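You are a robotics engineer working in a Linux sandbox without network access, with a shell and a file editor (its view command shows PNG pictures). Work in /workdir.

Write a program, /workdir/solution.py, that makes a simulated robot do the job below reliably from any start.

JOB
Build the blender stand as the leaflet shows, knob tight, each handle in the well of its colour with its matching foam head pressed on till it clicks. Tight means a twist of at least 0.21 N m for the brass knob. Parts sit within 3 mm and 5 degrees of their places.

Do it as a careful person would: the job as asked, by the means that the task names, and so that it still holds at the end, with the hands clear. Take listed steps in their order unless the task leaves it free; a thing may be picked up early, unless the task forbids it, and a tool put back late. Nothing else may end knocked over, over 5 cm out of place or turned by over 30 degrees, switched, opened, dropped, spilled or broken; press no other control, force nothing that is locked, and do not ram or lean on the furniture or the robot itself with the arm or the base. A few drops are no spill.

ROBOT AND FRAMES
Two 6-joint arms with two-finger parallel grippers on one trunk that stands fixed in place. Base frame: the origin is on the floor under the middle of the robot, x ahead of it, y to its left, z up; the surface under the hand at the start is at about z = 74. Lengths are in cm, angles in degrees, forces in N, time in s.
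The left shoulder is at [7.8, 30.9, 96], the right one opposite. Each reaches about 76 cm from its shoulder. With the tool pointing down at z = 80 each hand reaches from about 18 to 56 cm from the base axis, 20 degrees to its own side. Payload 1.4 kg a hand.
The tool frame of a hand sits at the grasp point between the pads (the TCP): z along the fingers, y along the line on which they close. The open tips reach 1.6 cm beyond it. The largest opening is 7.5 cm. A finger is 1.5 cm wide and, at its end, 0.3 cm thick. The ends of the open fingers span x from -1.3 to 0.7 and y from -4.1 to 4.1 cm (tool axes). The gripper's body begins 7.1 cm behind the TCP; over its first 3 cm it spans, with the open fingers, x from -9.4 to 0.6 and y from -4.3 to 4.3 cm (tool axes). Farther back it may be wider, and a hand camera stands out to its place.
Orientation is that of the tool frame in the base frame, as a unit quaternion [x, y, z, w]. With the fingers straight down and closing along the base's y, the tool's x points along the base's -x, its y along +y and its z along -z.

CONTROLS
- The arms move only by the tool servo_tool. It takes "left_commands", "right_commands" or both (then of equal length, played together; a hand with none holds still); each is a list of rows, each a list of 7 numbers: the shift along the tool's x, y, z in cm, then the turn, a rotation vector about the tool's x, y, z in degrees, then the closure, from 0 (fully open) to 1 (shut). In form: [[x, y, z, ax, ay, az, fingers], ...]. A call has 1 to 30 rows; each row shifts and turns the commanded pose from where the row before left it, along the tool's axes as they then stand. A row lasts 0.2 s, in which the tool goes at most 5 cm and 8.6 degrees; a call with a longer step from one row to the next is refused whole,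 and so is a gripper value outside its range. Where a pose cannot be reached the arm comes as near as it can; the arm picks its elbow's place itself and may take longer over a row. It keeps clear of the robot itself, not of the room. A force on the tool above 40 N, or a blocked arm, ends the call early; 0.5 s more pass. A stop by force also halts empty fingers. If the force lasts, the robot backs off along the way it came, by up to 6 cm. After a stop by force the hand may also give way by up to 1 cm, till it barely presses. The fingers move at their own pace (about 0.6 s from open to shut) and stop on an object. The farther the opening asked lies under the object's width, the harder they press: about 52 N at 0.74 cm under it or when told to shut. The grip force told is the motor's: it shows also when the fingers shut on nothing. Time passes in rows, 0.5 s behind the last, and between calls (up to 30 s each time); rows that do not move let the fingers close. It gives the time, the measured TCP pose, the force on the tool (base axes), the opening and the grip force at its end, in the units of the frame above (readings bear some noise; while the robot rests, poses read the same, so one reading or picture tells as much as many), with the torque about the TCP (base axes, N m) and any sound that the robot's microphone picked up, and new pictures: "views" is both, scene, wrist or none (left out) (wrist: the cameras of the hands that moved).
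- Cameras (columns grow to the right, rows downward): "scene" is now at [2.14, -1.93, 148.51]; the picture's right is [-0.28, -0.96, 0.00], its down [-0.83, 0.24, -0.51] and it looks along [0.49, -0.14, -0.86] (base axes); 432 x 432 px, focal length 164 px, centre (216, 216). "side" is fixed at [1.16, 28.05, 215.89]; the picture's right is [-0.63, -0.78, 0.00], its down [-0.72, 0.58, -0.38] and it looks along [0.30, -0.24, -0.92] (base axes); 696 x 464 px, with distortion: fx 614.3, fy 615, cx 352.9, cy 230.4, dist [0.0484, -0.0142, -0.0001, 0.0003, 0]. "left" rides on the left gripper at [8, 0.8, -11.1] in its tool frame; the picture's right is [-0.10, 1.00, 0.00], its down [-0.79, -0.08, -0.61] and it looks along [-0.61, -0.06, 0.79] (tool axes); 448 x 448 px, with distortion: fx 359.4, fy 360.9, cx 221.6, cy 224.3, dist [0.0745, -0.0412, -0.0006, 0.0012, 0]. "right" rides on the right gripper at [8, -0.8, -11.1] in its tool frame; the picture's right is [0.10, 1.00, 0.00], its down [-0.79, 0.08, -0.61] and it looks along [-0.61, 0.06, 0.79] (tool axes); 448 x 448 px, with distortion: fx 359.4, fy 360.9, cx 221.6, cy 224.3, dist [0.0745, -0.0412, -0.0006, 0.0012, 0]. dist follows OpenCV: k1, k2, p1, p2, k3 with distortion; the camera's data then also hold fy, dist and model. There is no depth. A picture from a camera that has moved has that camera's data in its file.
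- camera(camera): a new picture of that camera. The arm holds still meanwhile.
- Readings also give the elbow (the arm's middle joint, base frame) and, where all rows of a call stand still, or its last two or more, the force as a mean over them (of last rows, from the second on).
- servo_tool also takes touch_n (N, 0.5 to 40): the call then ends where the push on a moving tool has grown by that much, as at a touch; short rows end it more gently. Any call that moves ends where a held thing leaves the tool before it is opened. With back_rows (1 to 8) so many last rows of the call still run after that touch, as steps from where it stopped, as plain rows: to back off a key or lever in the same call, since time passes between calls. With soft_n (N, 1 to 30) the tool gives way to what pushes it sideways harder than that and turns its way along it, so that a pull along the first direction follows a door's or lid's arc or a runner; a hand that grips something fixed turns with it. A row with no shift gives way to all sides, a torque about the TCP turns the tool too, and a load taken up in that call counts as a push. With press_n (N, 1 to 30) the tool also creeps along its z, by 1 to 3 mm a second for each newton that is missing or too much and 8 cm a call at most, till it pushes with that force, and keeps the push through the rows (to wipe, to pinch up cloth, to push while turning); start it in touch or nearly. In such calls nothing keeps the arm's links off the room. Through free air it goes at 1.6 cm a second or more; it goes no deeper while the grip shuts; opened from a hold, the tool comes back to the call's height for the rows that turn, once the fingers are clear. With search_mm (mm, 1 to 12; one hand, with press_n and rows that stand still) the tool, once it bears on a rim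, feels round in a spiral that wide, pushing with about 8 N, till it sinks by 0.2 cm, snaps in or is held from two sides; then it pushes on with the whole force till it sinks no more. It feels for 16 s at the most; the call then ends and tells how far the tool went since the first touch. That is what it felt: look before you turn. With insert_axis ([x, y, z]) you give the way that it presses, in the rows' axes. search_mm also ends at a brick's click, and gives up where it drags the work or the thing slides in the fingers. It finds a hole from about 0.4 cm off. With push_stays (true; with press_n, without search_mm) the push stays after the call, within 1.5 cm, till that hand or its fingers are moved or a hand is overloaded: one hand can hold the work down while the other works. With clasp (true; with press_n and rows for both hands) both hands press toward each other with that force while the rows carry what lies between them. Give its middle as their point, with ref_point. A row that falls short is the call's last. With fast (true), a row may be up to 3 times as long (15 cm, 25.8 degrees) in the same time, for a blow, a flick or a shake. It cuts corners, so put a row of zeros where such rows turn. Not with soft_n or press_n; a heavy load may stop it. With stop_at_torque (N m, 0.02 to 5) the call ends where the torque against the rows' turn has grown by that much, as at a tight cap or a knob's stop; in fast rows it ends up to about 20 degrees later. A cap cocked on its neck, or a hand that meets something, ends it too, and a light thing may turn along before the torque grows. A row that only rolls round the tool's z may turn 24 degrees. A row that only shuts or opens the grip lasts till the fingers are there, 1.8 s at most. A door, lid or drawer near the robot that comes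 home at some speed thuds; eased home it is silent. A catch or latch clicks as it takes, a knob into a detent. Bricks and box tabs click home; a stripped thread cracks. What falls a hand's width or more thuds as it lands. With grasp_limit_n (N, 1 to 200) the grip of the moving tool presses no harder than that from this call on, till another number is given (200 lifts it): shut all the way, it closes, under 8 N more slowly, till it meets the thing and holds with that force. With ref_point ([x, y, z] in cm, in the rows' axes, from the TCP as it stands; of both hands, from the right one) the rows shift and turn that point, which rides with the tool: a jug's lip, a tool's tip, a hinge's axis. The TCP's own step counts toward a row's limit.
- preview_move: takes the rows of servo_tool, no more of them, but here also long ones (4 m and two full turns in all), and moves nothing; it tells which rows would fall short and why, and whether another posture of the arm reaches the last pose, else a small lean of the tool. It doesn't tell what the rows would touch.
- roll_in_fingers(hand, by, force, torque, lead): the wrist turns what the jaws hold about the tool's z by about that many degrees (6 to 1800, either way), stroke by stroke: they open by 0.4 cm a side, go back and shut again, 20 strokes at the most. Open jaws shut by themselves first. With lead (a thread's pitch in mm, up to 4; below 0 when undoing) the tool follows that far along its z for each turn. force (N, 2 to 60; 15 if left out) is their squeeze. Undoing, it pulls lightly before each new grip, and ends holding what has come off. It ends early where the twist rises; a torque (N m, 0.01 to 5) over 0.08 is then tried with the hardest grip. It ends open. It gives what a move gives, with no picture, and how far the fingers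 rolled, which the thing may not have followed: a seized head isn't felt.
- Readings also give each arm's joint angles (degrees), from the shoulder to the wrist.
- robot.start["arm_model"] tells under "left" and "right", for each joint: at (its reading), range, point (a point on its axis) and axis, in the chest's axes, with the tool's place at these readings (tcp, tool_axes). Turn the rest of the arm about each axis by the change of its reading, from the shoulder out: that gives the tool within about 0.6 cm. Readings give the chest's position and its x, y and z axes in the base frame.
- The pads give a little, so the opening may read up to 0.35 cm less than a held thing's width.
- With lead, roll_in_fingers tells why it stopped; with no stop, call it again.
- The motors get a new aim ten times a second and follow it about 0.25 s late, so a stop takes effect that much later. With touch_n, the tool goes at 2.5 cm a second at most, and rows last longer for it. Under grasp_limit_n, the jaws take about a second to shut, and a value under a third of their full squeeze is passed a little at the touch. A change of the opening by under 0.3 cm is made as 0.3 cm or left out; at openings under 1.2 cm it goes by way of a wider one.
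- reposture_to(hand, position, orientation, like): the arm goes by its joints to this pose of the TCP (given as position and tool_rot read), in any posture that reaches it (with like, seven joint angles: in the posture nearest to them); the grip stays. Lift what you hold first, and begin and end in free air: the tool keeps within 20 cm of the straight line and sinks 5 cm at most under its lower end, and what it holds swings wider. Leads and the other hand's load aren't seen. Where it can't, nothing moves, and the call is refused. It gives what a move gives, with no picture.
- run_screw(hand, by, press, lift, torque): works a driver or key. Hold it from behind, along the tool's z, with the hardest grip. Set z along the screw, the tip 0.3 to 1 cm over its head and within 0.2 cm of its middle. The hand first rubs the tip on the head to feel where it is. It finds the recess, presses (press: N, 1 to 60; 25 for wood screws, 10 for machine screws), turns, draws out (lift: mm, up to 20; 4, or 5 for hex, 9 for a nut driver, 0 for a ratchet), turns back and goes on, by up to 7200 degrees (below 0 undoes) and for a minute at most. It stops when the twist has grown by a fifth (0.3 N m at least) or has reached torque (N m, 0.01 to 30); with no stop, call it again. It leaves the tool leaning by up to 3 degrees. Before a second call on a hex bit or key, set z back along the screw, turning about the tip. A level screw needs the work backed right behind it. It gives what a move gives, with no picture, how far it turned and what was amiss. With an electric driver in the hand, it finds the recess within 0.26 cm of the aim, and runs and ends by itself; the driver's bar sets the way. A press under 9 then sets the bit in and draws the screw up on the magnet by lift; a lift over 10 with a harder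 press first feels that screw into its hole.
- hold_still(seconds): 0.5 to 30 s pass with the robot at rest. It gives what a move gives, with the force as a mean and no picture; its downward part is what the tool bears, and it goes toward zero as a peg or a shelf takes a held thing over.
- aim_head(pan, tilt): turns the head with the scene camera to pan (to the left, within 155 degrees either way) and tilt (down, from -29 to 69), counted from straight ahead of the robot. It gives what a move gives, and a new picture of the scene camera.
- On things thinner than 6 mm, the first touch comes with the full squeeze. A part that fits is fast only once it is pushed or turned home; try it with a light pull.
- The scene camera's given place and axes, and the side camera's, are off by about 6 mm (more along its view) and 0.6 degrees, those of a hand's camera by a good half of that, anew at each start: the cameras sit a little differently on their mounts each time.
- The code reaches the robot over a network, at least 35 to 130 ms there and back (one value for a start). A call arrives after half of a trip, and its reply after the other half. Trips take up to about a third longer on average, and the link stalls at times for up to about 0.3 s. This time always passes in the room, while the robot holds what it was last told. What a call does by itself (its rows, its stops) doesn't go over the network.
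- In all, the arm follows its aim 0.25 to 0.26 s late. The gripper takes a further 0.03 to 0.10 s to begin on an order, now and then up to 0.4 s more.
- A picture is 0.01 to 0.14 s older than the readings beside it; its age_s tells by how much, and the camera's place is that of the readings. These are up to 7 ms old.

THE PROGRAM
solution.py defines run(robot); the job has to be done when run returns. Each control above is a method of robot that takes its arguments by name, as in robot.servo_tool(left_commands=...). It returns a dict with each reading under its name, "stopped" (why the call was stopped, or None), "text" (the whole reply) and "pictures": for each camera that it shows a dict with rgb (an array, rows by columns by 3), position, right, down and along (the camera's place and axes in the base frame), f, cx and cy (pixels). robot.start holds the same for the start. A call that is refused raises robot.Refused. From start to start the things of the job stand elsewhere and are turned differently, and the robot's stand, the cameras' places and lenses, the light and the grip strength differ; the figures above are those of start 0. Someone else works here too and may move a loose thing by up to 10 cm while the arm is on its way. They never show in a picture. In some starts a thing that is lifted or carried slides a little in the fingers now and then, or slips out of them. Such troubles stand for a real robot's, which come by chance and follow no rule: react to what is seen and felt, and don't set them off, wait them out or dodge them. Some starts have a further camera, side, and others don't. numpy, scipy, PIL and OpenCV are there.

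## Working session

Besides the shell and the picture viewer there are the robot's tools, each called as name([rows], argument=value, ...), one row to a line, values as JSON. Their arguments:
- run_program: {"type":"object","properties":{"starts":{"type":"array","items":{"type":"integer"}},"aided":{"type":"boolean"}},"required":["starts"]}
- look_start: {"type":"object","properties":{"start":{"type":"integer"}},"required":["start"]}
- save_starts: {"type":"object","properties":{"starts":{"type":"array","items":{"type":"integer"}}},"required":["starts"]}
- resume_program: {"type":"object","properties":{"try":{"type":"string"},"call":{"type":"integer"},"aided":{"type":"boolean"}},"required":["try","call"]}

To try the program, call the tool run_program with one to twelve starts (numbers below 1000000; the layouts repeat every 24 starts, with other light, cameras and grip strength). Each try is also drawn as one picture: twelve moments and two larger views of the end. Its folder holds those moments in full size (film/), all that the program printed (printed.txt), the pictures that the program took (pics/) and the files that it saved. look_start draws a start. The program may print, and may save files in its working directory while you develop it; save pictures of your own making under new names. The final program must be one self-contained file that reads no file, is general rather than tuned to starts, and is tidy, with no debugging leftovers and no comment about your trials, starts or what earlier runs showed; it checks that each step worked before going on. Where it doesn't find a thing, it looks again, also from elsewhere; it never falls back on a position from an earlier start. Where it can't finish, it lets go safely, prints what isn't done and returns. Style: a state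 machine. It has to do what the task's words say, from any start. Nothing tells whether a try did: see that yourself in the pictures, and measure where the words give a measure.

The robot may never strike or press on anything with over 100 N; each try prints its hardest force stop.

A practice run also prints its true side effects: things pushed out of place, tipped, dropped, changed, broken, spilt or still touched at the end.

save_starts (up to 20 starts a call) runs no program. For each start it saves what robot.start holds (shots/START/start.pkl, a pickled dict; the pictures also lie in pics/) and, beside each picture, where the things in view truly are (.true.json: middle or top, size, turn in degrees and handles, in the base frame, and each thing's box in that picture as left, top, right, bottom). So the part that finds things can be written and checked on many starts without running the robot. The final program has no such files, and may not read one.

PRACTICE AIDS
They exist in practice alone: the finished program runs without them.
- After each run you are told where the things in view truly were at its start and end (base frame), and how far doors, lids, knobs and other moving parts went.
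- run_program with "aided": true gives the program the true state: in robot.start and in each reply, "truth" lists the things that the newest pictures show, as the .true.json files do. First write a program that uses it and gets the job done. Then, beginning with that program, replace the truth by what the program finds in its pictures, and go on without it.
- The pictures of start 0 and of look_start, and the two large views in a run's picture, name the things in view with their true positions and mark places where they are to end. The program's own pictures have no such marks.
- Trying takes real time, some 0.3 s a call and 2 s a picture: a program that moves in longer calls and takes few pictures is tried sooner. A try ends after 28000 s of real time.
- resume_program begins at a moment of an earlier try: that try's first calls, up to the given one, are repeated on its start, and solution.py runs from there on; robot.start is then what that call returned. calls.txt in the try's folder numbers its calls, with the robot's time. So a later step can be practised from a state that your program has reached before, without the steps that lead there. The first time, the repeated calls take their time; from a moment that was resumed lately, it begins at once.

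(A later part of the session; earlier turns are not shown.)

```bash
cd /workdir; cat src/c_fit.py src/d_hand.py src/e_parts.py
```

```text
# ---------------------------------------------------------------------------------------------- shapes and fitting

Curve = namedtuple("Curve", "points outward facing kind contrast")
Fit = namedtuple("Fit", "pose share count spread")


class Piece:
    """A convex solid of one material."""

    def __init__(self, corners, kind=None):
        self.corners, self.kind = np.asarray(corners, float), kind
        self.planes = np.unique(ConvexHull(self.corners).equations.round(4), axis=0)
        self.middle = self.corners.mean(0)
        self.radius = np.linalg.norm(self.corners - self.middle, axis=1).max()

    def distance(self, points):
        """About how far points lie outside it; never more than they do."""
        return (points @ self.planes[:, :3].T + self.planes[:, 3]).max(-1)

    def crossed(self, eye, points, grow=0.0):
        """Whether the lines from the eye to the points pass through it."""
        out = np.zeros(len(points), bool)
        near = np.linalg.norm(np.cross(unit(points - eye), self.middle - eye), axis=1) < self.radius + 2 * abs(grow)
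        if near.any():
            start = self.planes[:, :3] @ eye + self.planes[:, 3] - grow
            slope = (points[near] - eye) @ self.planes[:, :3].T
            share = -start / np.where(abs(slope) < 1e-9, 1e-9, slope)
            out[near] = np.where(slope < 0, share, 0).max(1) < np.minimum(np.where(slope >= 0, share, 1).min(1), 1)
        return out


def ring(radius, height, count=32, centre=(0, 0)):
    angles = np.arange(count) * 2 * np.pi / count
    return np.c_[centre[0] + radius * np.cos(angles), centre[1] + radius * np.sin(angles), np.full(count, height)]


def lathed(profile, kind=None, count=32):
    return Piece(np.vstack([ring(radius, height, count) for radius, height in profile]), kind)


def block(low, high, kind=None):
    return Piece([[x, y, z] for x in (low[0], high[0]) for y in (low[1], high[1]) for z in (low[2], high[2])], kind)


def circle(radius, height, kind, count, centre=(0, 0), hole=False, contrast=0.9, facing=1):
    outward = ring(-1.0 if hole else 1.0, 0.0, count)
    return Curve(ring(radius, height, count, centre), outward, facing * Z, kind, contrast)


class Shape:
    """A thing in its own frame, z up from its foot: convex pieces, and edges that lie on its flat faces."""

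    def __init__(self, pieces=(), curves=(), sheen=0.0):
        self.pieces, self.curves, self.sheen = list(pieces), list(curves), sheen

    def __add__(self, other):
        return Shape(self.pieces + other.pieces, self.curves + other.curves)

    def placed(self, place):
        rotation = place[:3, :3]
        return Shape([Piece(apply(place, piece.corners), piece.kind) for piece in self.pieces],
                     [curve._replace(points=apply(place, curve.points), outward=curve.outward @ rotation.T,
                                     facing=rotation @ curve.facing) for curve in self.curves])

    def hides(self, place, eye, points, grow):
        back = inverse(place)
        eye, points = apply(back, eye), apply(back, points)
        return np.any([piece.crossed(eye, points, grow) for piece in self.pieces] + [np.zeros(len(points), bool)], 0)

    def outlines(self, view, place):
        """For each piece its outline in a picture: the corners on it and their pixels."""
        for piece in self.pieces:
            pixels = view.project(apply(place, piece.corners))
            order = cv2.convexHull(pixels.astype(np.float32), returnPoints=False)[:, 0]
            yield piece, piece.corners[order], pixels[order]

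    def marks(self, view, place, hiders=(), gap=4.0):
        """Points on the edges that a picture should show: place, outward direction, material and contrast."""
        eye = apply(inverse(place), view.eye)
        groups = []
        for piece, corners, pixels in self.outlines(view, place):
            sides = np.roll(pixels, -1, 0) - pixels
            ends = np.cumsum(np.linalg.norm(sides, axis=1))
            if piece.kind is None or ends[-1] < 4 * gap:
                continue
            spots = np.linspace(0, ends[-1], min(int(ends[-1] / gap), 120), endpoint=False) + 0.01
            i = np.searchsorted(ends, spots)
            share = 1 - (ends[i] - spots) / np.linalg.norm(sides[i], axis=1)
            along = (np.roll(corners, -1, 0) - corners)[i]
            points = corners[i] + along * share[:, None]
            outward = unit(np.cross(along, points - eye))
            outward *= np.sign(((points - piece.middle) * outward).sum(1))[:, None]
            beyond = eye + (points + 0.06 * outward - eye) * 2
            keep = np.ones(len(points), bool)
            for other in self.pieces:
                if other is not piece:
                    keep &= ~other.crossed(eye, beyond if other.kind == piece.kind else points, -0.01)
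            groups.append((points[keep], outward[keep], piece.kind, 0.0 if piece.kind in ("white", "trim") else 0.9))
        for curve in self.curves:
            sight = unit(eye - curve.points)
            keep = (sight @ curve.facing > 0.15) & ~self.hides(pose(), eye, curve.points + 0.03 * curve.facing, 0)
            outward = unit(np.cross(np.cross(curve.facing, curve.outward), sight))
            outward *= np.sign((outward * curve.outward).sum(1))[:, None]
            groups.append((curve.points[keep], outward[keep], curve.kind, curve.contrast))
        for points, outward, kind, contrast in groups:
            world = apply(place, points)
            keep = view.shows(view.project(world))
            for shape, where in hiders:
                keep[keep] = ~shape.hides(where, view.eye, world[keep], 0.12)
            if keep.any():
                yield points[keep], outward[keep], kind, contrast


def find_edges(view, pixels, normals, kind, contrast, span, sheen=0.0):
    """Along each normal, the offset of the likeliest edge of a material, and whether there is one.

    A glossy flank mirrors what is round it, so its own colour may begin as many pixels within as sheen says.
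    """
    steps = np.arange(-span - 2.5, span + 2.6, 0.5)
    line = pixels[:, None] + normals[:, None] * steps[:, None]
    colour = sample(view.rgb, line, cv2.INTER_CUBIC)
    likeness = sample(view.mask(kind), line)
    change = np.linalg.norm(colour[:, 4:] + colour[:, 3:-1] - colour[:, 1:-3] - colour[:, :-4], axis=2) / 2
    before, strength, after = change[:, 1:-3], change[:, 2:-2], change[:, 3:-1]
    inside, outside, offsets = likeness[:, :-8], likeness[:, 8:], steps[4:-4]
    for share in (0.25, 0.5, 0.75, 1.0) if sheen else ():
        deeper = sample(view.mask(kind), line[:, :-8] - normals[:, None] * share * sheen)
        inside = np.maximum(inside, deeper * (1 - 0.3 * share))
    match = ramp(inside - outside, 0, 0.1) if kind == "bright" else inside * (1 - contrast * outside)
    match = np.maximum(match, 0.3 * (sheen > 0))
    score = (np.sqrt(np.minimum(strength, 60)) * match * (strength >= before) * (strength >= after)
             * np.exp(-0.5 * (offsets / span) ** 2))
    at = np.arange(len(pixels)), score.argmax(1)
    bend = np.minimum(before[at] - 2 * strength[at] + after[at], -1e-6)
    offset = offsets[at[1]] + np.clip(0.25 * (before[at] - after[at]) / bend, -0.3, 0.3)
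    return offset, (score[at] > 0) & (match[at] > 0.25) & (strength[at] > 7)


def fit(sights, shape, start, pivot, sigma, spans=(7, 4, 2.5, 2), slack=0.05):
    """Moves a shape from its start pose till its edges lie on those in the pictures.

    Each sight is a view with the things that may hide the shape in it; each picture may be off by slack pixels.
    The shape shifts and turns along the pivot's axes, and sigma says how far it is expected to. The result tells
    what share of its edges was found, and the covariance of the step. White trim counts only in narrow searches.
    """
    sigma, local = np.r_[sigma, np.repeat(np.ones(len(sights)) * slack, 2)], inverse(pivot) @ start
    x = np.zeros(len(sigma))
    for span in spans:
        place, found, expected = nudged(pivot, x) @ local, [], 0
        for k, (view, hiders) in enumerate(sights):
            groups = [(np.zeros((0, 3)), np.zeros((0, 2)), np.zeros((0, 2)))]
            for points, outward, kind, contrast in shape.marks(view, place, hiders):
                if kind == "trim" and span > 3:
                    continue
                pixels = view.project(apply(place, points))
                normals = unit(view.project(apply(place, points + 0.01 * outward)) - pixels)
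                pixels = pixels + x[6 + 2 * k:8 + 2 * k]
                sheen = shape.sheen * view.focal[0] / np.linalg.norm(place[:3, 3] - view.eye)
                offset, ok = find_edges(view, pixels, normals, kind, contrast, span, sheen)
                expected += len(points)
                groups.append((points[ok], normals[ok], (pixels + normals * offset[:, None])[ok]))
            found.append((view, *map(np.vstack, zip(*groups))))
        if sum(len(points) for _, points, _, _ in found) < 6:
            return Fit(start, 0.0, 0, np.diag(sigma[:6] ** 2))

        def misses(x):
            moved = nudged(pivot, x) @ local
            return np.concatenate([((view.project(apply(moved, points)) + shift - edges) * normals).sum(1)
                                   for (view, points, normals, edges), shift in zip(found, x[6:].reshape(-1, 2))])

        for scale in (0.6, 0.4, 0.25, 0.2):
            error = misses(x)
            slope = np.array([(misses(x + 1e-3 * e) - error) / 1e-3 for e in np.eye(len(x))]).T
            weight = 1.5 / (1 + (error / (scale * span + 0.1)) ** 2)
            info = slope.T @ (slope * weight[:, None]) + np.diag(sigma ** -2)
            x = x - np.linalg.solve(info, slope.T @ (weight * error) + x / sigma ** 2)
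        error = misses(x)
    count = int((abs(error) < 1.1).sum())
    return Fit(nudged(pivot, x) @ local, count / expected, count, np.linalg.inv(info)[:6, :6])


def refit(sights, shape, start, pivot, sigma, slack=0.05):
    """The better of a narrow and a wide search."""
    fits = [fit(sights, shape, start, pivot, sigma, spans, slack) for spans in ((6, 3, 2), (15, 9, 5, 3, 2))]
    return max(fits, key=lambda found: found.count)


# ---------------------------------------------------------------------------------------------- the hand

OPEN = 7.5
PAD = 1.1 * Z  # the point between the pads by which parts are held
PAD_TO_RAIL = 6.7
FINGER_SECTIONS = ((1.6, -0.55, 0.3), (-1.05, -2.9, 1.0), (-3.2, -4.9, 1.9), (-4.7, -9.8, 3.0), (-6.0, -9.8, 3.0))
FINGERS = {side: Shape([Piece([(x, side * y, z) for z, heel, thick in sections for x in (heel, 0.65) for y in (0, thick)])
                        for sections in (FINGER_SECTIONS[:3], FINGER_SECTIONS[2:])]) for side in (1, -1)}
RAIL = Shape([block((-9.4, -4.5, -8.0), (0.65, 4.5, -5.6))])
BACK_OF_HAND = Shape([block((-7.4, -3, -20), (-1.4, 3, -8)), block((-1.4, -1, -11.6), (7, 1, -10.6)),
                      block((6.4, -2, -12.7), (9.6, 2, -9.5))])
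FINGER_BALLS = np.array([(x, y, z, r) for z, y, r, xs in (
    (1.4, 0.2, 0.25, (-0.4, 0.45)), (0.3, 0.35, 0.38, (-1.4, -0.5, 0.3)), (-1.0, 0.55, 0.55, (-2.4, -1.2, 0.1)),
    (-2.6, 0.95, 0.9, (-3.7, -2.0, -0.3)), (-4.8, 1.5, 1.35, (-8.6, -6.6, -4.6, -2.6, -0.6))) for x in xs])
HAND_BALLS = np.array([(x, y, -7.0, 1.3) for x in (-8.4, -5.8, -3.2, -0.6) for y in (-3.3, -1.1, 1.1, 3.3)]
                      + [(-4.4, 0, z, 3.1) for z in (-11, -14.5, -18)] + [(x, 0, -11.1, 0.8) for x in (0.5, 2.5, 4.5)]
                      + [(8, y, -11.1, 1.7) for y in (-0.8, 0.8)])


def hand_shapes(tool, gap, whole=True):
    """The shapes of a hand with their poses; its own camera sees only the front part."""
    fingers = [(shape, tool @ pose(side * gap / 2 * Y)) for side, shape in FINGERS.items()]
    return fingers + [(RAIL, tool)] + [(BACK_OF_HAND, tool)] * whole


def hand_balls(gap):
    """Balls (x, y, z, radius) that fill the hand, in its tool frame."""
    finger = FINGER_BALLS + [0, gap / 2, 0, 0]
    return np.vstack([finger, finger * [1, -1, 1, 1], HAND_BALLS])


# ---------------------------------------------------------------------------------------------- the parts

STEPS = ("spacer", "disc", "sleeve", "knob", "handle", "head")
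WELL_RING, WELL_DEPTH, POST_TOP, STUD_TOP, COLLAR_TOP, PIN_TOP = 6.2, 0.45, 9.85, 10.95, 7.8, 8.45


def well(colour):
    return about(Z, 45 * COLOURS.index(colour)) @ X * WELL_RING


def petal(colour):
    """The edge of a well's coloured field, where it is clear of the plate's rim."""
    edge = math.degrees(math.asin(0.3 / 1.74))
    inner, outer = np.linspace(90 + edge, 270 - edge, 8), np.array([-90 - edge, -78, -56, 56, 78, 90 + edge])
    outward = about(Z, np.r_[inner, outer, 90 + edge, -90 - edge]) @ X
    points = (np.r_[[WELL_RING] * 8, [7.94] * 6, 7.07, 7.07][:, None] * X
              + np.r_[[1.2] * 8, [1.5] * 6, 1.35, 1.35][:, None] * outward)
    spin = about(Z, heading(well(colour)))
    return Curve(points @ spin.T, outward @ spin.T, Z, colour, 0.9)


def bore(height, facing):
    """The mouth of a square bore."""
    outward = np.repeat(ring(-1.0, 0.0, 4), 6, 0)
    along = np.tile(np.linspace(-0.38, 0.38, 6), 4)[:, None] * np.cross(Z, outward)
    return Curve(height * Z - 0.52 * outward + along, outward, facing * Z, "bright", 0.9)


def handle_shape(colour):
    return Shape([lathed([(0.55, 0), (0.68, 0.15), (0.68, 5.5)], colour),
                  lathed([(0.68, 5.5), (1.26, 6.3), (1.26, 7.68), (1.16, COLLAR_TOP)], colour),
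                  lathed([(0.36, COLLAR_TOP), (0.36, PIN_TOP - 0.33), (0.27, PIN_TOP - 0.12), (0.08, PIN_TOP)], "trim", 12)],
                 sheen=0.35)


def head_shape(colour):
    dome = [(1.4, 0.5), (1.4, 0.95), (1.31, 1.35), (1.1, 1.73), (0.78, 2.04), (0.38, 2.24), (0.01, 2.3)]
    return Shape([lathed(dome, colour, 24), lathed([(1.44, 0), (1.44, 0.55)], "trim")],
                 [circle(1.43, 0.55, colour, 48), circle(1.38, 0, colour, 32, facing=-1),
                  circle(0.42, 0, "bright", 16, hole=True, facing=-1)])


PLATE = Shape([lathed([(9.5, -1.8), (9.5, 0)])],
              [petal(c) for c in COLOURS] + [circle(0.75, 0, c, 10, well(c), hole=True) for c in COLOURS]
              + [circle(9.5, 0, "bright", 80)])
FIELDS = {c: Shape([Piece(np.vstack([petal(c).points, petal(c).points - 0.1 * Z, unit(well(c)) * 9.5]))]) for c in COLOURS}
POST = Shape([Piece([(x * half, y * half, z) for half, z in ((0.5, 0), (0.5, POST_TOP - 0.35), (0.35, POST_TOP))
                     for x in (-1, 1) for y in (-1, 1)], "white"),
              lathed([(0.25, POST_TOP), (0.25, STUD_TOP)], "white", 12)])
SPACER = Shape([lathed([(1.4, 0), (1.4, 3.4)], "wood")], [bore(3.4, 1), bore(0, -1)])
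SLEEVE = Shape([lathed([(1.1, 0), (1.1, 4.0)], "white")], [bore(4.0, 1), bore(0, -1)])
KNOB = Shape([lathed([(1.48, 0.4), (1.48, 1.55), (1.2, 2.0)], "brass"), lathed([(1.0, 0), (1.0, 0.4)])],
             [circle(1.2, 2.0, "brass", 48, contrast=0)])
DISC = Shape([lathed([(7.5, 0), (7.5, 0.6)], "wood", 72), lathed([(1.6, 0.6), (1.6, 2.4)], "wood")],
             [bore(2.4, 1)] + [circle(0.75, 0.6, "bright", 14, well(c), hole=True) for c in COLOURS])


def petals_seen(view, plate):
    """The camera's pose mended so that the coloured fields near the plate's rough pose fall on the plate."""
    spots, pixels = [], []
    for colour in COLOURS:
        spot = apply(plate, unit(well(colour)) * 7.65)
        guess = view.project(spot)
        size = np.linalg.norm(view.project(spot + view.pose[:3, 0]) - guess)
        _, _, stats, middles = cv2.connectedComponentsWithStats((view.mask(colour) > 0.5).astype(np.uint8))
        misses = np.linalg.norm(middles[1:] - guess, axis=1) + 1e3 * (stats[1:, 4] < size ** 2)
        if len(misses) and misses.min() < 2 * size:
            spots.append(unit(well(colour)) * 7.65)
            pixels.append(middles[1 + misses.argmin()])
    if len(spots) < 4:
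        return plate

    def misses(step):
        return np.r_[(view.project(apply(nudged(plate, step), spots)) - pixels).ravel() / 2, step / [2, 2, 2, 4, 4, 6]]

    return nudged(plate, least_squares(misses, np.zeros(6), loss="cauchy").x)


class Part:
    """A loose part, round about its z axis.

    Its profile runs from the middle of its foot to that of its top: radius, height, and whether the stretch up to
    there is of its material. It is taken at the height grip, and may be set down by lean from upright. Its seat is
    given in the plate's frame; from entry above that it may touch its mates, the things it goes onto.
    """

    def __init__(self, name, material, shape, profile, grip, lean, seat, entry, mates, square=False):
        self.name, self.material, self.shape, self.profile = name, material, shape, np.array(profile, float)
        self.grip, self.lean, self.seat, self.entry, self.mates, self.square = grip, lean, seat, entry, mates, square
        self.kind = name.split()[-1]
        self.step = STEPS.index(self.kind)
        self.radius, self.height = self.profile[:, :2].max(0)
        self.width = 2 * self.radius_at(grip)
        self.pose, self.last_seen, self.keyed = None, None, not square
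        self.seated = self.fast = False  # seen in its seat; screwed or snapped on, so that it must not be lifted
        stations = []
        for low, high in zip(self.profile, self.profile[1:]):
            side = (high - low)[:2]
            count = math.ceil(np.linalg.norm(side) / max(1.3, self.radius / 2))
            for share in (np.arange(count) + 0.5) / count:
                r, z = low[:2] + side * share
                stations.append((r, z, *unit([side[1], -side[0]]), r * np.linalg.norm(side) / count, high[2]))
        self.stations = np.array(stations)

    @property
    def middle(self):
        return apply(self.pose, self.height / 2 * Z)

    @property
    def outline(self):
        """Its shape without what depends on its spin."""
        return Shape(self.shape.pieces) if self.square else self.shape

    @property
    def known_shape(self):
        return self.shape if self.keyed else self.outline

    @property
    def reversible(self):
        return self.name in ("spacer", "sleeve")

    def lose(self):
        """It is no longer where it was."""
        if self.pose is not None:
            self.pose, self.last_seen = None, self.middle

    def fills(self, gap):
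        """Whether fingers that are shut to a gap may be holding it."""
        return self.width - (1.5 if self.kind == "head" else 0.8) < gap < self.width + 0.4

    def radius_at(self, height):
        return np.interp(height, self.profile[1:-1, 1], self.profile[1:-1, 0])

    def depth(self, axes):
        """How far its lowest point lies under the middle of its foot when its axis points that way."""
        rise = np.asarray(axes)[..., 2:]
        return (self.profile[:, 0] * np.sqrt(np.maximum(1 - rise ** 2, 0)) - self.profile[:, 1] * rise).max(-1)

    def stances(self):
        """Its pose, and the same end for end if that makes no odds."""
        return [self.pose] + [self.pose @ pose(self.height * Z, about(X, 180))] * self.reversible

    def drop(self, dip):
        """How far above its seat the post's tip stops a hand whose fingers dip so much (their z in the base frame)."""
        above = STUD_TOP + 0.5 - self.seat[2] - self.grip - (PAD_TO_RAIL / np.maximum(-dip, 0.1))
        return np.maximum(above, 0) * self.square

    def balls(self, place):
        """Balls (x, y, z, radius) that cover it."""
        if self.name == "disc":
            balls = np.insert(np.vstack([ring(6.5, 0.3, 24), ring(4, 0.3, 12), [[0, 0, 1]]]), 3, 1.2, axis=1)
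        else:
            heights = np.linspace(0.7, self.height - 0.7, math.ceil(self.height))
            balls = np.c_[heights[:, None] * Z, self.radius_at(heights)]
        return np.c_[apply(place, balls[:, :3]), balls[:, 3]]


def tube(radius, height):
    return [(0, 0, 0), (0.58, 0, 0), (radius, 0, 1), (radius, height, 1), (0.58, height, 1), (0, height, 0)]


def all_parts():
    """The loose parts, in the leaflet's order."""
    disc = [(0, 0, 1), (7.5, 0, 1), (7.5, 0.6, 1), (1.6, 0.601, 1), (1.6, 2.4, 1), (0, 2.4, 1)]
    knob = [(0, 0, 1), (1.48, 0, 1), (1.48, 1.95, 1), (0, 1.95, 1)]
    handle = [(0, 0, 1), (0.68, 0, 1), (0.68, 5.5, 1), (1.25, 6.3, 1), (1.25, 7.8, 1), (0.4, 7.8, 1), (0, PIN_TOP, 0)]
    head = [(0, 0, 0), (0.45, 0, 0), (1.44, 0, 1), (1.42, 0.55, 0), (1.38, 1.1, 1), (1.1, 1.73, 1), (0.55, 2.18, 1), (0, 2.3, 1)]
    parts = [Part("spacer", "wood", SPACER, tube(1.4, 3.4), 2.3, 15, 0 * Z, STUD_TOP, ("post",), True),
             Part("disc", "wood", DISC, disc, 1.85, 0, 3.4 * Z, STUD_TOP - 3.4, ("post",), True),
             Part("sleeve", "white", SLEEVE, tube(1.1, 4.0), 2.6, 10, 5.8 * Z, STUD_TOP - 5.8, ("post",), True),
             Part("knob", "brass", KNOB, knob, 1.1, 25, 9.8 * Z, STUD_TOP - 9.8, ("post", "sleeve"))]
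    parts += [Part(f"{c} handle", c, handle_shape(c), handle, 6.9, 0, well(c) - WELL_DEPTH * Z, 4 + WELL_DEPTH, ())
              for c in COLOURS]
    parts += [Part(f"{c} head", c, head_shape(c), head, 0.9, 25, well(c) + (COLLAR_TOP - WELL_DEPTH) * Z,
                   PIN_TOP - COLLAR_TOP, (f"{c} handle",)) for c in COLOURS]
    return {part.name: part for part in parts}
```

```bash
cd /workdir; cat src/f_bench.py src/g_find.py
```

```text
# ---------------------------------------------------------------------------------------------- the bench

MAP_LOW, MAP_HIGH, MAP_STEP = np.array([-30.0, -56.0]), np.array([30.0, 56.0]), 0.4
RACK_TOP, CLOTH_TOP, UNKNOWN_TOP = 77.0, 79.0, 86.0
BAR_FRONT, BAR_TOP = 16.5, 85.5  # the robot's own front bar
BAR = Shape([block((0, -45, TABLE_TOP), (BAR_FRONT, 45, BAR_TOP))])


def layers(views, points, kind):
    """A mask at some points as each picture has it, and whether that picture shows them."""
    pixels = [view.project(points) for view in views]
    return (np.array([sample(view.mask(kind), p) for view, p in zip(views, pixels)]),
            np.array([sample(view.free, p) > 0.99 for view, p in zip(views, pixels)]))


def agreed(views, points, kind):
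    values, shown = layers(views, points, kind)
    return (values * shown).sum(0) / (shown.sum(0) + 0.2)


class Bench:
    """What stands on the table. Its maps lie in the frame in which the plate was first seen."""

    def __init__(self, plate):
        self.frame, self.plate, self.parts = plate, plate, all_parts()
        self.mat = np.array([[-22.0, -34.0], [12.0, 34.0]])
        self.leaflet = plate @ pose([13, 0, TABLE_TOP - PLATE_TOP], about(Y, 28))
        self.clutter, self.racks = [(UNKNOWN_TOP, np.zeros(self.level(0).shape[:2]))], []

    def seat(self, part):
        return self.plate @ pose(part.seat)

    def move_stand(self, plate):
        """The plate has slid on the mat, with all that is on it."""
        for part in self.parts.values():
            if part.pose is not None and self.over_seat(part, part.pose):
                part.pose = plate @ inverse(self.plate) @ part.pose
        self.plate = plate

    def level(self, height):
        return apply(self.frame, level_grid(MAP_LOW, MAP_HIGH, height - self.frame[2, 3], MAP_STEP))

    def local(self, points):
        return apply(inverse(self.frame), points)

    def within_mat(self, points):
        """How far inside the mat's edge points lie."""
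        p = self.local(points)[..., :2]
        return np.minimum(p - self.mat[0], self.mat[1] - p).min(-1)

    def floor(self, points, reach=0.0):
        """The height of what is under some points, or within a reach of them: the stand, the mat or the table."""
        out = np.linalg.norm(np.asarray(points)[..., :2] - self.plate[:2, 3], axis=-1) - reach
        return np.select([(out < 7.5) & self.parts["disc"].seated, out < 9.5, self.within_mat(points) > -reach],
                         [DISC_TOP, PLATE_TOP, MAT_TOP], TABLE_TOP)

    def over_seat(self, part, place):
        """Whether a part at a pose stands in or on its seat, though maybe not all the way down."""
        miss = apply(inverse(self.seat(part)), apply(place, part.height / 2 * Z))
        return np.hypot(*miss[:2]) < 0.7 and slope_of(place) < 15 and miss[2] > 0

    def find_mat(self, views):
        light = ramp(agreed(views, self.level(MAT_TOP), "bright"), 0.3, 0.55)
        middle = np.rint(-MAP_LOW / MAP_STEP).astype(int)
        self.mat = np.zeros((2, 2))
        for axis, band in enumerate((light[:, middle[1] - 65:middle[1] + 65].T, light[middle[0] - 40:middle[0] + 25])):
            rise = np.convolve(np.median(band, 0), [1, 1, 0, -1, -1], "same")[3:-3]
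            places = MAP_LOW[axis] + MAP_STEP * (np.arange(len(rise)) + 3)
            self.mat[:, axis] = places[(rise * (places < -10.5)).argmin()], places[(rise * (places > 10.5)).argmax()]

    def find_leaflet(self, views):
        """The leaning sheet behind the mat is the plane on which the pictures agree about its drawings."""
        across, up = np.meshgrid(np.arange(-36, 36, 0.4), np.arange(1, 17, 0.4))
        sheet = np.stack([0 * up, across, up], -1)

        def place(x):
            return self.frame @ pose([x[0], 0, TABLE_TOP - self.frame[2, 3]], about(Z, x[2]) @ about(Y, x[1]))

        def discord(x):
            values, shown = layers(views, apply(place(x), sheet[:, 50:-50]), "drawing")
            mean = (values * shown).sum(0) / np.maximum(shown.sum(0), 1)
            return ((values - mean) ** 2 * shown).sum() / max((values ** 2 * shown).sum(), 1e-6)

        x = min(([self.mat[1, 0] + gap, 28, yaw] for gap in range(1, 12) for yaw in (-8, 0, 8)), key=discord)
        x = minimize(discord, x, method="Nelder-Mead",
                     options={"initial_simplex": x + np.r_[np.zeros((1, 3)), np.diag([0.6, 3, 3])], "xatol": 0.1}).x
        drawn = (agreed(views, apply(place(x), sheet), "drawing") > 0.4).sum(0)
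        spread = np.cumsum(drawn) / max(drawn.sum(), 1)
        ends = across[0, np.searchsorted(spread, [0.03, 0.97]).clip(0, len(spread) - 1)]
        self.leaflet = place(x) @ pose(ends.mean() * Y)

    def find_clutter(self, views):
        """The racks and the cloth: wide patches of wood or colour that belong to no part."""
        self.clutter, self.racks = [], []
        for top, level, kind, gaps, size in ((RACK_TOP, RACK_TOP - 0.3, "wood", 7, (3, 21)),
                                             (CLOTH_TOP, 76.5, "drawing", 3, (13, 13))):
            points = self.level(level)
            taken = (agreed(views, points, kind) > 0.6) & (np.linalg.norm(self.local(points)[..., :2], axis=-1) > 10.5)
            taken &= (self.within_mat(points) > 0) == (kind == "wood")
            taken &= (self.local(points)[..., 0] > self.mat[0, 0]) & (self.to_leaflet(points) > 1)
            for x, y, radius, _ in self.columns():
                taken &= np.hypot(points[..., 0] - x, points[..., 1] - y) > radius + 0.8
            taken = cv2.morphologyEx(taken.astype(np.uint8), cv2.MORPH_CLOSE, np.ones((gaps, gaps), np.uint8))
            taken = cv2.morphologyEx(taken, cv2.MORPH_OPEN, np.ones(size, np.uint8))
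            self.clutter.append((top, cv2.distanceTransform(1 - taken, cv2.DIST_L2, 5) * MAP_STEP - 0.4))
            for contour in cv2.findContours(taken, cv2.RETR_EXTERNAL, cv2.CHAIN_APPROX_SIMPLE)[0] if kind == "wood" else ():
                corners = cv2.boxPoints(cv2.minAreaRect(contour))[:, ::-1] * MAP_STEP + MAP_LOW
                solid = [(x, y, z - PLATE_TOP) for x, y in corners for z in (MAT_TOP, RACK_TOP)]
                self.racks.append((Shape([Piece(solid)]), self.frame))

    def oddness(self, view):
        """How much each pixel is colourless, and yet unlike the mat or the table that should be seen there."""
        pixels = np.indices(view.size[::-1] // 4)[::-1].reshape(2, -1).T * 4 + 1.5
        inward = self.within_mat(view.on_level(pixels, MAT_TOP)).reshape(view.size[::-1] // 4)
        inward = cv2.resize(inward, view.value.shape[::-1])
        value = cv2.morphologyEx(view.value, cv2.MORPH_CLOSE, np.ones((3, 3), np.uint8))
        odd = np.zeros_like(value)
        for region in (inward > 0.4, inward < -0.8):
            region = region & (view.free > 0)
            if region.any():
                usual = cv2.medianBlur(np.where(region, value, np.median(value[region])).clip(1, 255).astype(np.uint8), 51)
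                odd += region * ramp(abs(np.log((value + 50) / (usual + 50.0))), 0.05, 0.25)
        return odd * ramp(view.saturation * view.value, 35, 20)

    def to_leaflet(self, points):
        p = apply(inverse(self.leaflet), points)
        outside = np.stack([-p[..., 0], abs(p[..., 1]) - 22, p[..., 2] - 31], -1)
        return np.linalg.norm(np.maximum(outside, 0), axis=-1) + np.minimum(outside.max(-1), 0)

    def columns(self, skip=()):
        """Upright columns (x, y, radius, top) that cover the stand and the parts."""
        x, y, z = self.plate[:3, 3]
        out = [(x, y, 9.5, z)] + [(x, y, 0.7, z + 9.9), (x, y, 0.3, z + 11)] * ("post" not in skip)
        for part in self.parts.values():
            if part.pose is None or part.name in skip:
                continue
            slope = math.sqrt(max(1 - part.pose[2, 2] ** 2, 0))
            if part.name == "disc":
                rings = [(7.5, 0.6), (1.6, 2.4)]
            elif slope * part.height < 0.7:
                rings = [(part.radius, part.height if part.pose[2, 2] > 0 else 0)]
            else:
                rings = [(part.radius_at(h), h) for h in np.linspace(0.4, part.height - 0.6, math.ceil(part.height))]
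            for radius, height in rings:
                x, y, z = apply(part.pose, height * Z)
                out.append((x, y, radius, z + radius * slope))
        return np.array(out)

    def clearance(self, centres, radii, skip=(), floor=True):
        """For each set of balls the least room they have from everything on the table, seen from above."""
        room = self.to_leaflet(centres)
        if floor:
            room = np.minimum(room, centres[..., 2] + 0.5 - np.where(self.within_mat(centres) > -0.5, MAT_TOP, TABLE_TOP))
        cells = np.clip((self.local(centres)[..., :2] - MAP_LOW) / MAP_STEP + 0.5, 0, (MAP_HIGH - MAP_LOW) / MAP_STEP - 1)
        things = [(field[cells[..., 0].astype(int), cells[..., 1].astype(int)], top) for top, field in self.clutter]
        low, high = centres.reshape(-1, 3).min(0) - 7, centres.reshape(-1, 3).max(0) + 7
        things += [(np.hypot(centres[..., 0] - x, centres[..., 1] - y) - radius, top)
                   for x, y, radius, top in self.columns(skip)
                   if top > low[2] and low[0] - radius < x < high[0] + radius and low[1] - radius < y < high[1] + radius]
        for aside, top in things:
            room = np.minimum(room, from_edge(aside, centres[..., 2] - top))
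        return (room - radii).min(-1)

    def hiders(self, skip=()):
        return [(POST, self.plate)] * ("post" not in skip) + [(PLATE, self.plate), (BAR, pose())] + self.racks + [
            (part.shape, part.pose) for part in self.parts.values() if part.pose is not None and part.name not in skip]


# ---------------------------------------------------------------------------------------------- finding the parts

SURE = 0.72  # a likeness that leaves no doubt


def dot(a, b):
    return (a * b).sum(-1, keepdims=True)


def rim_of(part, feet, axes, sight, side):
    """Points round the outline of a part at each of many poses, and the outward directions there."""
    angles = np.radians(np.arange(15, 360, 30))[:, None]
    outward = np.cos(angles) * side + np.sin(angles) * np.cross(sight, side)
    radial = unit(outward - dot(outward, axes) * axes)
    corner = (dot(outward, axes) * part.profile[:, 1] + dot(outward, radial) * part.profile[:, 0]).argmax(-1)
    rim = feet + axes * part.profile[corner, 1:2] + radial * part.profile[corner, :1]
    walls = part.stations[(part.stations[:, 2] > 0.9) & (part.stations[:, 0] > part.radius / 3)]
    for sign in (1, -1):
        rim = np.concatenate([rim, feet + axes * walls[:, 1:2] + sign * side * walls[:, :1]], 1)
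        outward = np.concatenate([outward, sign * side + 0 * walls[:, :1]], 1)
    return rim, outward


def likeness_in(view, part, feet, axes):
    """How well a picture shows a part at each of many poses, and how much of it is in view there.

    A coloured part has to fill its outline and no more. The white one is told by its edges and its shading.
    """
    feet, axes, white = feet[:, None], axes[:, None], part.material == "white"
    sight = unit(feet + axes * part.height / 2 - view.eye)
    side = unit(np.cross(axes, sight) + 1e-6)
    rim, outward = rim_of(part, feet, axes, sight, side)
    gap = 0.2 if white else 0.25 + part.radius / 30
    outside = view.project(rim + gap * outward)
    shown = sample(view.free, outside)
    count = 12 if white else 6
    r, z, across, along, area, coloured = np.repeat(part.stations, count, 0).T[..., None]
    angles = np.tile(np.arange(0.5, count) * 2 * np.pi / count, len(part.stations))[:, None]
    radial = np.cos(angles) * side + np.sin(angles) * np.cross(axes, side)
    normals, pixels = radial * across + axes * along, view.project(feet + axes * z + radial * r * (1 if white else 0.85))
    weight = (np.maximum(-dot(normals, sight), 0) * area)[..., 0] * sample(view.free, pixels)

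    def mean(values, weights=weight):
        return (values * weights).sum(1) / (weights.sum(1) + 1e-6)

    mask = view.mask(part.material)
    if white:
        step = np.log((sample(view.value, view.project(rim - gap * outward)) + 20) / (sample(view.value, outside) + 20))
        seen, lit = sample(view.value, pixels), (0.6 + 0.4 * normals[..., 2]) * coloured[:, 0]
        bright, seen, lit = mean(seen), seen - mean(seen)[:, None], lit - mean(lit)[:, None]
        shading = mean(seen * lit) / np.sqrt((mean(seen ** 2) + (0.08 * bright) ** 2) * mean(lit ** 2) + 1e-6)
        score = (0.6 * shading + 0.5 * mean(np.tanh(abs(step) / 0.15), shown)) * mean(sample(mask, pixels))
        return score * ramp(bright, 50, 80), shown.mean(1)
    seen = sample(mask, pixels)
    behind_wood = sample(view.mask("wood"), pixels) * (1 - seen) * (part.kind == "handle")
    body = mean(1 - abs(seen - coloured[:, 0]), weight * (1 - 0.75 * behind_wood)) * ramp(mean(seen), 0, 0.2)
    return body * (1 - mean(sample(mask, outside), shown)), shown.mean(1)


def likeness(views, part, feet, axes):
    """The same over several pictures; a near one counts more."""
    total, weights = 0, 1e-3
    for view in views:
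        score, shown = likeness_in(view, part, feet, axes)
        weight = ramp(shown, 0.4, 1) * 30 / np.linalg.norm(feet - view.eye, axis=1)
        total, weights = total + score * weight, weights + weight
    return total / (weights + 0.12)


def on_bore(view, part, place):
    """A part's pose shifted onto the mouth of its bore in a picture, and how dark that is against all of its rim."""
    height = part.height * (apply(inverse(place), view.eye)[2] > 0)
    shifts = level_grid((-0.5, -0.5), (0.51, 0.51), 0, 0.05).reshape(-1, 1, 3)
    light = np.array([sample(view.mask("bright"), view.project(apply(place, ring(radius, height, 16) + shifts)))
                      for radius in (0.3, 0.5, 0.72, 0.9)])
    best = (light[2:] - light[:2]).sum((0, 2)).argmax()
    return place @ pose(shifts[best, 0]), 1 - light[0, best].mean() / (np.sort(light[2:, best].max(0))[1] + 1e-6)


def bore_seen(views, part, place):
    """Whether the mouth of a part's bore shows, if any of some pictures looks into it."""
    middle = apply(place, part.height / 2 * Z)
    darks = [on_bore(view, part, place)[1] for view in views if abs(unit(view.eye - middle) @ place[:3, 2]) > 0.5]
    log("  bore", darks)  # dev
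    return max(darks, default=1) > 0.15


def best_views(views, point, count):
    """The nearest pictures that show a point."""
    showing = [view for view in views if sample(view.free, view.project(point[None])) > 0.99]
    return sorted(showing, key=lambda view: np.linalg.norm(view.eye - point))[:count]


def seeds(bench, views, part, near=None):
    """Spots where the pictures agree on a part's material, just above the table or at its top if it stands."""
    spots = []
    for height in (0.9, part.height - 0.8) if part.height > 3 else (0.9,):
        points = bench.level(0)
        points[..., 2] = np.maximum(bench.floor(points), MAT_TOP) + height
        allowed = (bench.local(points)[..., 0] > bench.mat[0, 0] - 5) & (bench.to_leaflet(points) > -0.5)
        if near is not None:
            allowed &= np.linalg.norm(points[..., :2] - near[:2], axis=-1) < 14
        field = agreed(views, points, "odd" if part.material == "white" else part.material)
        size = max(0.5, part.radius / 2) / MAP_STEP
        field = (cv2.GaussianBlur(field, (0, 0), size) - 0.8 * cv2.GaussianBlur(field, (0, 0), 3.5 * size)) * allowed
        peaks = (field >= cv2.dilate(field, np.ones((7, 7)))) & (field > 0.04)
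        spots += list(points[peaks][np.argsort(-field[peaks])[:12 if part.material in ("white", "wood") else 6]])
    return spots


def rest(bench, part, middles, axes):
    """The feet of a part that rests on what is under given middles."""
    feet = middles - axes * part.height / 2
    feet[:, 2] = bench.floor(middles) + part.depth(axes)
    return feet


def polish(bench, views, part, foot, axis, spread):
    """A random search near a pose: spread gives its steps along the table, upward, and of the axis."""
    rng = np.random.default_rng(0)
    middle = foot + axis * part.height / 2
    for scale in (1, 0.7, 0.45, 0.3):
        noise = rng.normal(size=(120, 6)) * np.array(spread)[[0, 0, 1, 2, 2, 2]] * scale
        noise[0] = 0
        middles, axes = middle + noise[:, :3], unit(axis + noise[:, 3:])
        feet = middles - axes * part.height / 2
        feet[:, 2] = np.maximum(feet[:, 2], bench.floor(middles, -1.5) + part.depth(axes) - 0.15)
        feet[:, 2] = np.minimum(feet[:, 2], bench.floor(middles, 1.5) + part.depth(axes) + 0.15)
        scores = likeness(views, part, feet, axes)
        best = scores.argmax()
        middle, axis = feet[best] + axes[best] * part.height / 2, axes[best]
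    return scores[best], feet[best], axis


def search_at(bench, views, part, seed, slopes):
    """The likeliest pose of a part through a spot, with its axis at one of some slopes from upright."""
    views = best_views(views, seed, 5)
    axes = np.vstack([about(Z, np.arange(0, 360, 20 if 0 < slope < 180 else 360)) @ about(Y, slope) @ Z
                      for slope in slopes])
    offsets = level_grid((-0.8, -0.8), (0.9, 0.9), 0, 0.4 if len(axes) < 5 else 0.8).reshape(-1, 3)
    slides = np.arange(-3, 3.1, 1.5) if part.height > 6 and len(axes) > 5 else np.zeros(1)
    a, o, s = np.indices((len(axes), len(offsets), len(slides))).reshape(3, -1)
    feet = rest(bench, part, seed + offsets[o] + axes[a] * slides[s, None], axes[a])
    scores = likeness(views, part, feet, axes[a]) + np.zeros(len(a))
    best = scores.argmax()
    if scores[best] < 0.25:
        return scores[best], feet[best], axes[a[best]]
    return polish(bench, views, part, feet[best], axes[a[best]], (0.3, 0.25, 0.15 * (len(axes) > 1)))


def slopes_of(part):
    """The slopes from upright at which a part may come to rest."""
    return [] if part.name == "disc" else [45, 90] if part.reversible or part.height > 6 else [45, 90, 135, 180]


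def search(bench, views, part, near=None):
    """The likeliest poses of a part in some pictures, as (score, pose), the best first."""
    def weighed(found, doubt):
        _, foot, axis = found
        place, middle = pose(foot, swing(Z, axis)), foot + axis * part.height / 2
        score = np.sum(likeness(best_views(views, middle, 6), part, foot[None], axis[None]))
        room = bench.clearance(middle[None, None], min(part.radius, 0.6), (part.name,), False)
        return score - doubt - 0.3 * (room[0] < -0.3), place

    spots = seeds(bench, views, part, near)
    found = [weighed(search_at(bench, views, part, seed, [0]), 0) for seed in spots]
    if slopes_of(part) and max([score for score, _ in found] + [0]) < SURE:
        found += [weighed(search_at(bench, views, part, seed, slopes_of(part)), 0.04) for seed in spots
                  if seed[2] < bench.floor(seed) + 2]
    return sorted(found, key=lambda option: -option[0])


def unexplained(bench, views, part):
    """The pictures without the other things that might hide a part or pass for it."""
    others = [(other.shape, other.pose) for other in bench.parts.values() if other is not part
                            and other.pose is not None and part.material in (other.material, "white")]
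    if part.material != "white":
        field = [(FIELDS[part.material], bench.plate)] if part.material in FIELDS and not bench.parts["disc"].seated else []
        return [view.without(others + field) for view in views]
    views = [view.without(others + bench.racks + [(PLATE, bench.plate), (POST, bench.plate)]) for view in views]
    for view in views:
        view.masks["odd"] = bench.oddness(view)
    return views


def take_stock(bench, views):
    """Maps the table and finds all parts on it: first the tall ones and those that leave no doubt."""
    bench.find_mat(views)
    bench.find_leaflet(views)
    bench.clutter = []
    parts = sorted(bench.parts.values(), key=lambda part: (part.name == "sleeve", -max(part.height, 2 * part.radius)))
    for least in (SURE, 0.2):
        for part in parts:
            if part.pose is None:
                found = search(bench, unexplained(bench, views, part), part)
                if found and found[0][0] > least:
                    part.pose = found[0][1]
                    log("found", part.name, found[0][0], part.middle, slope_of(part.pose))  # dev
            if part.name in ("disc", "spacer"):
                bench.find_clutter(views)
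```

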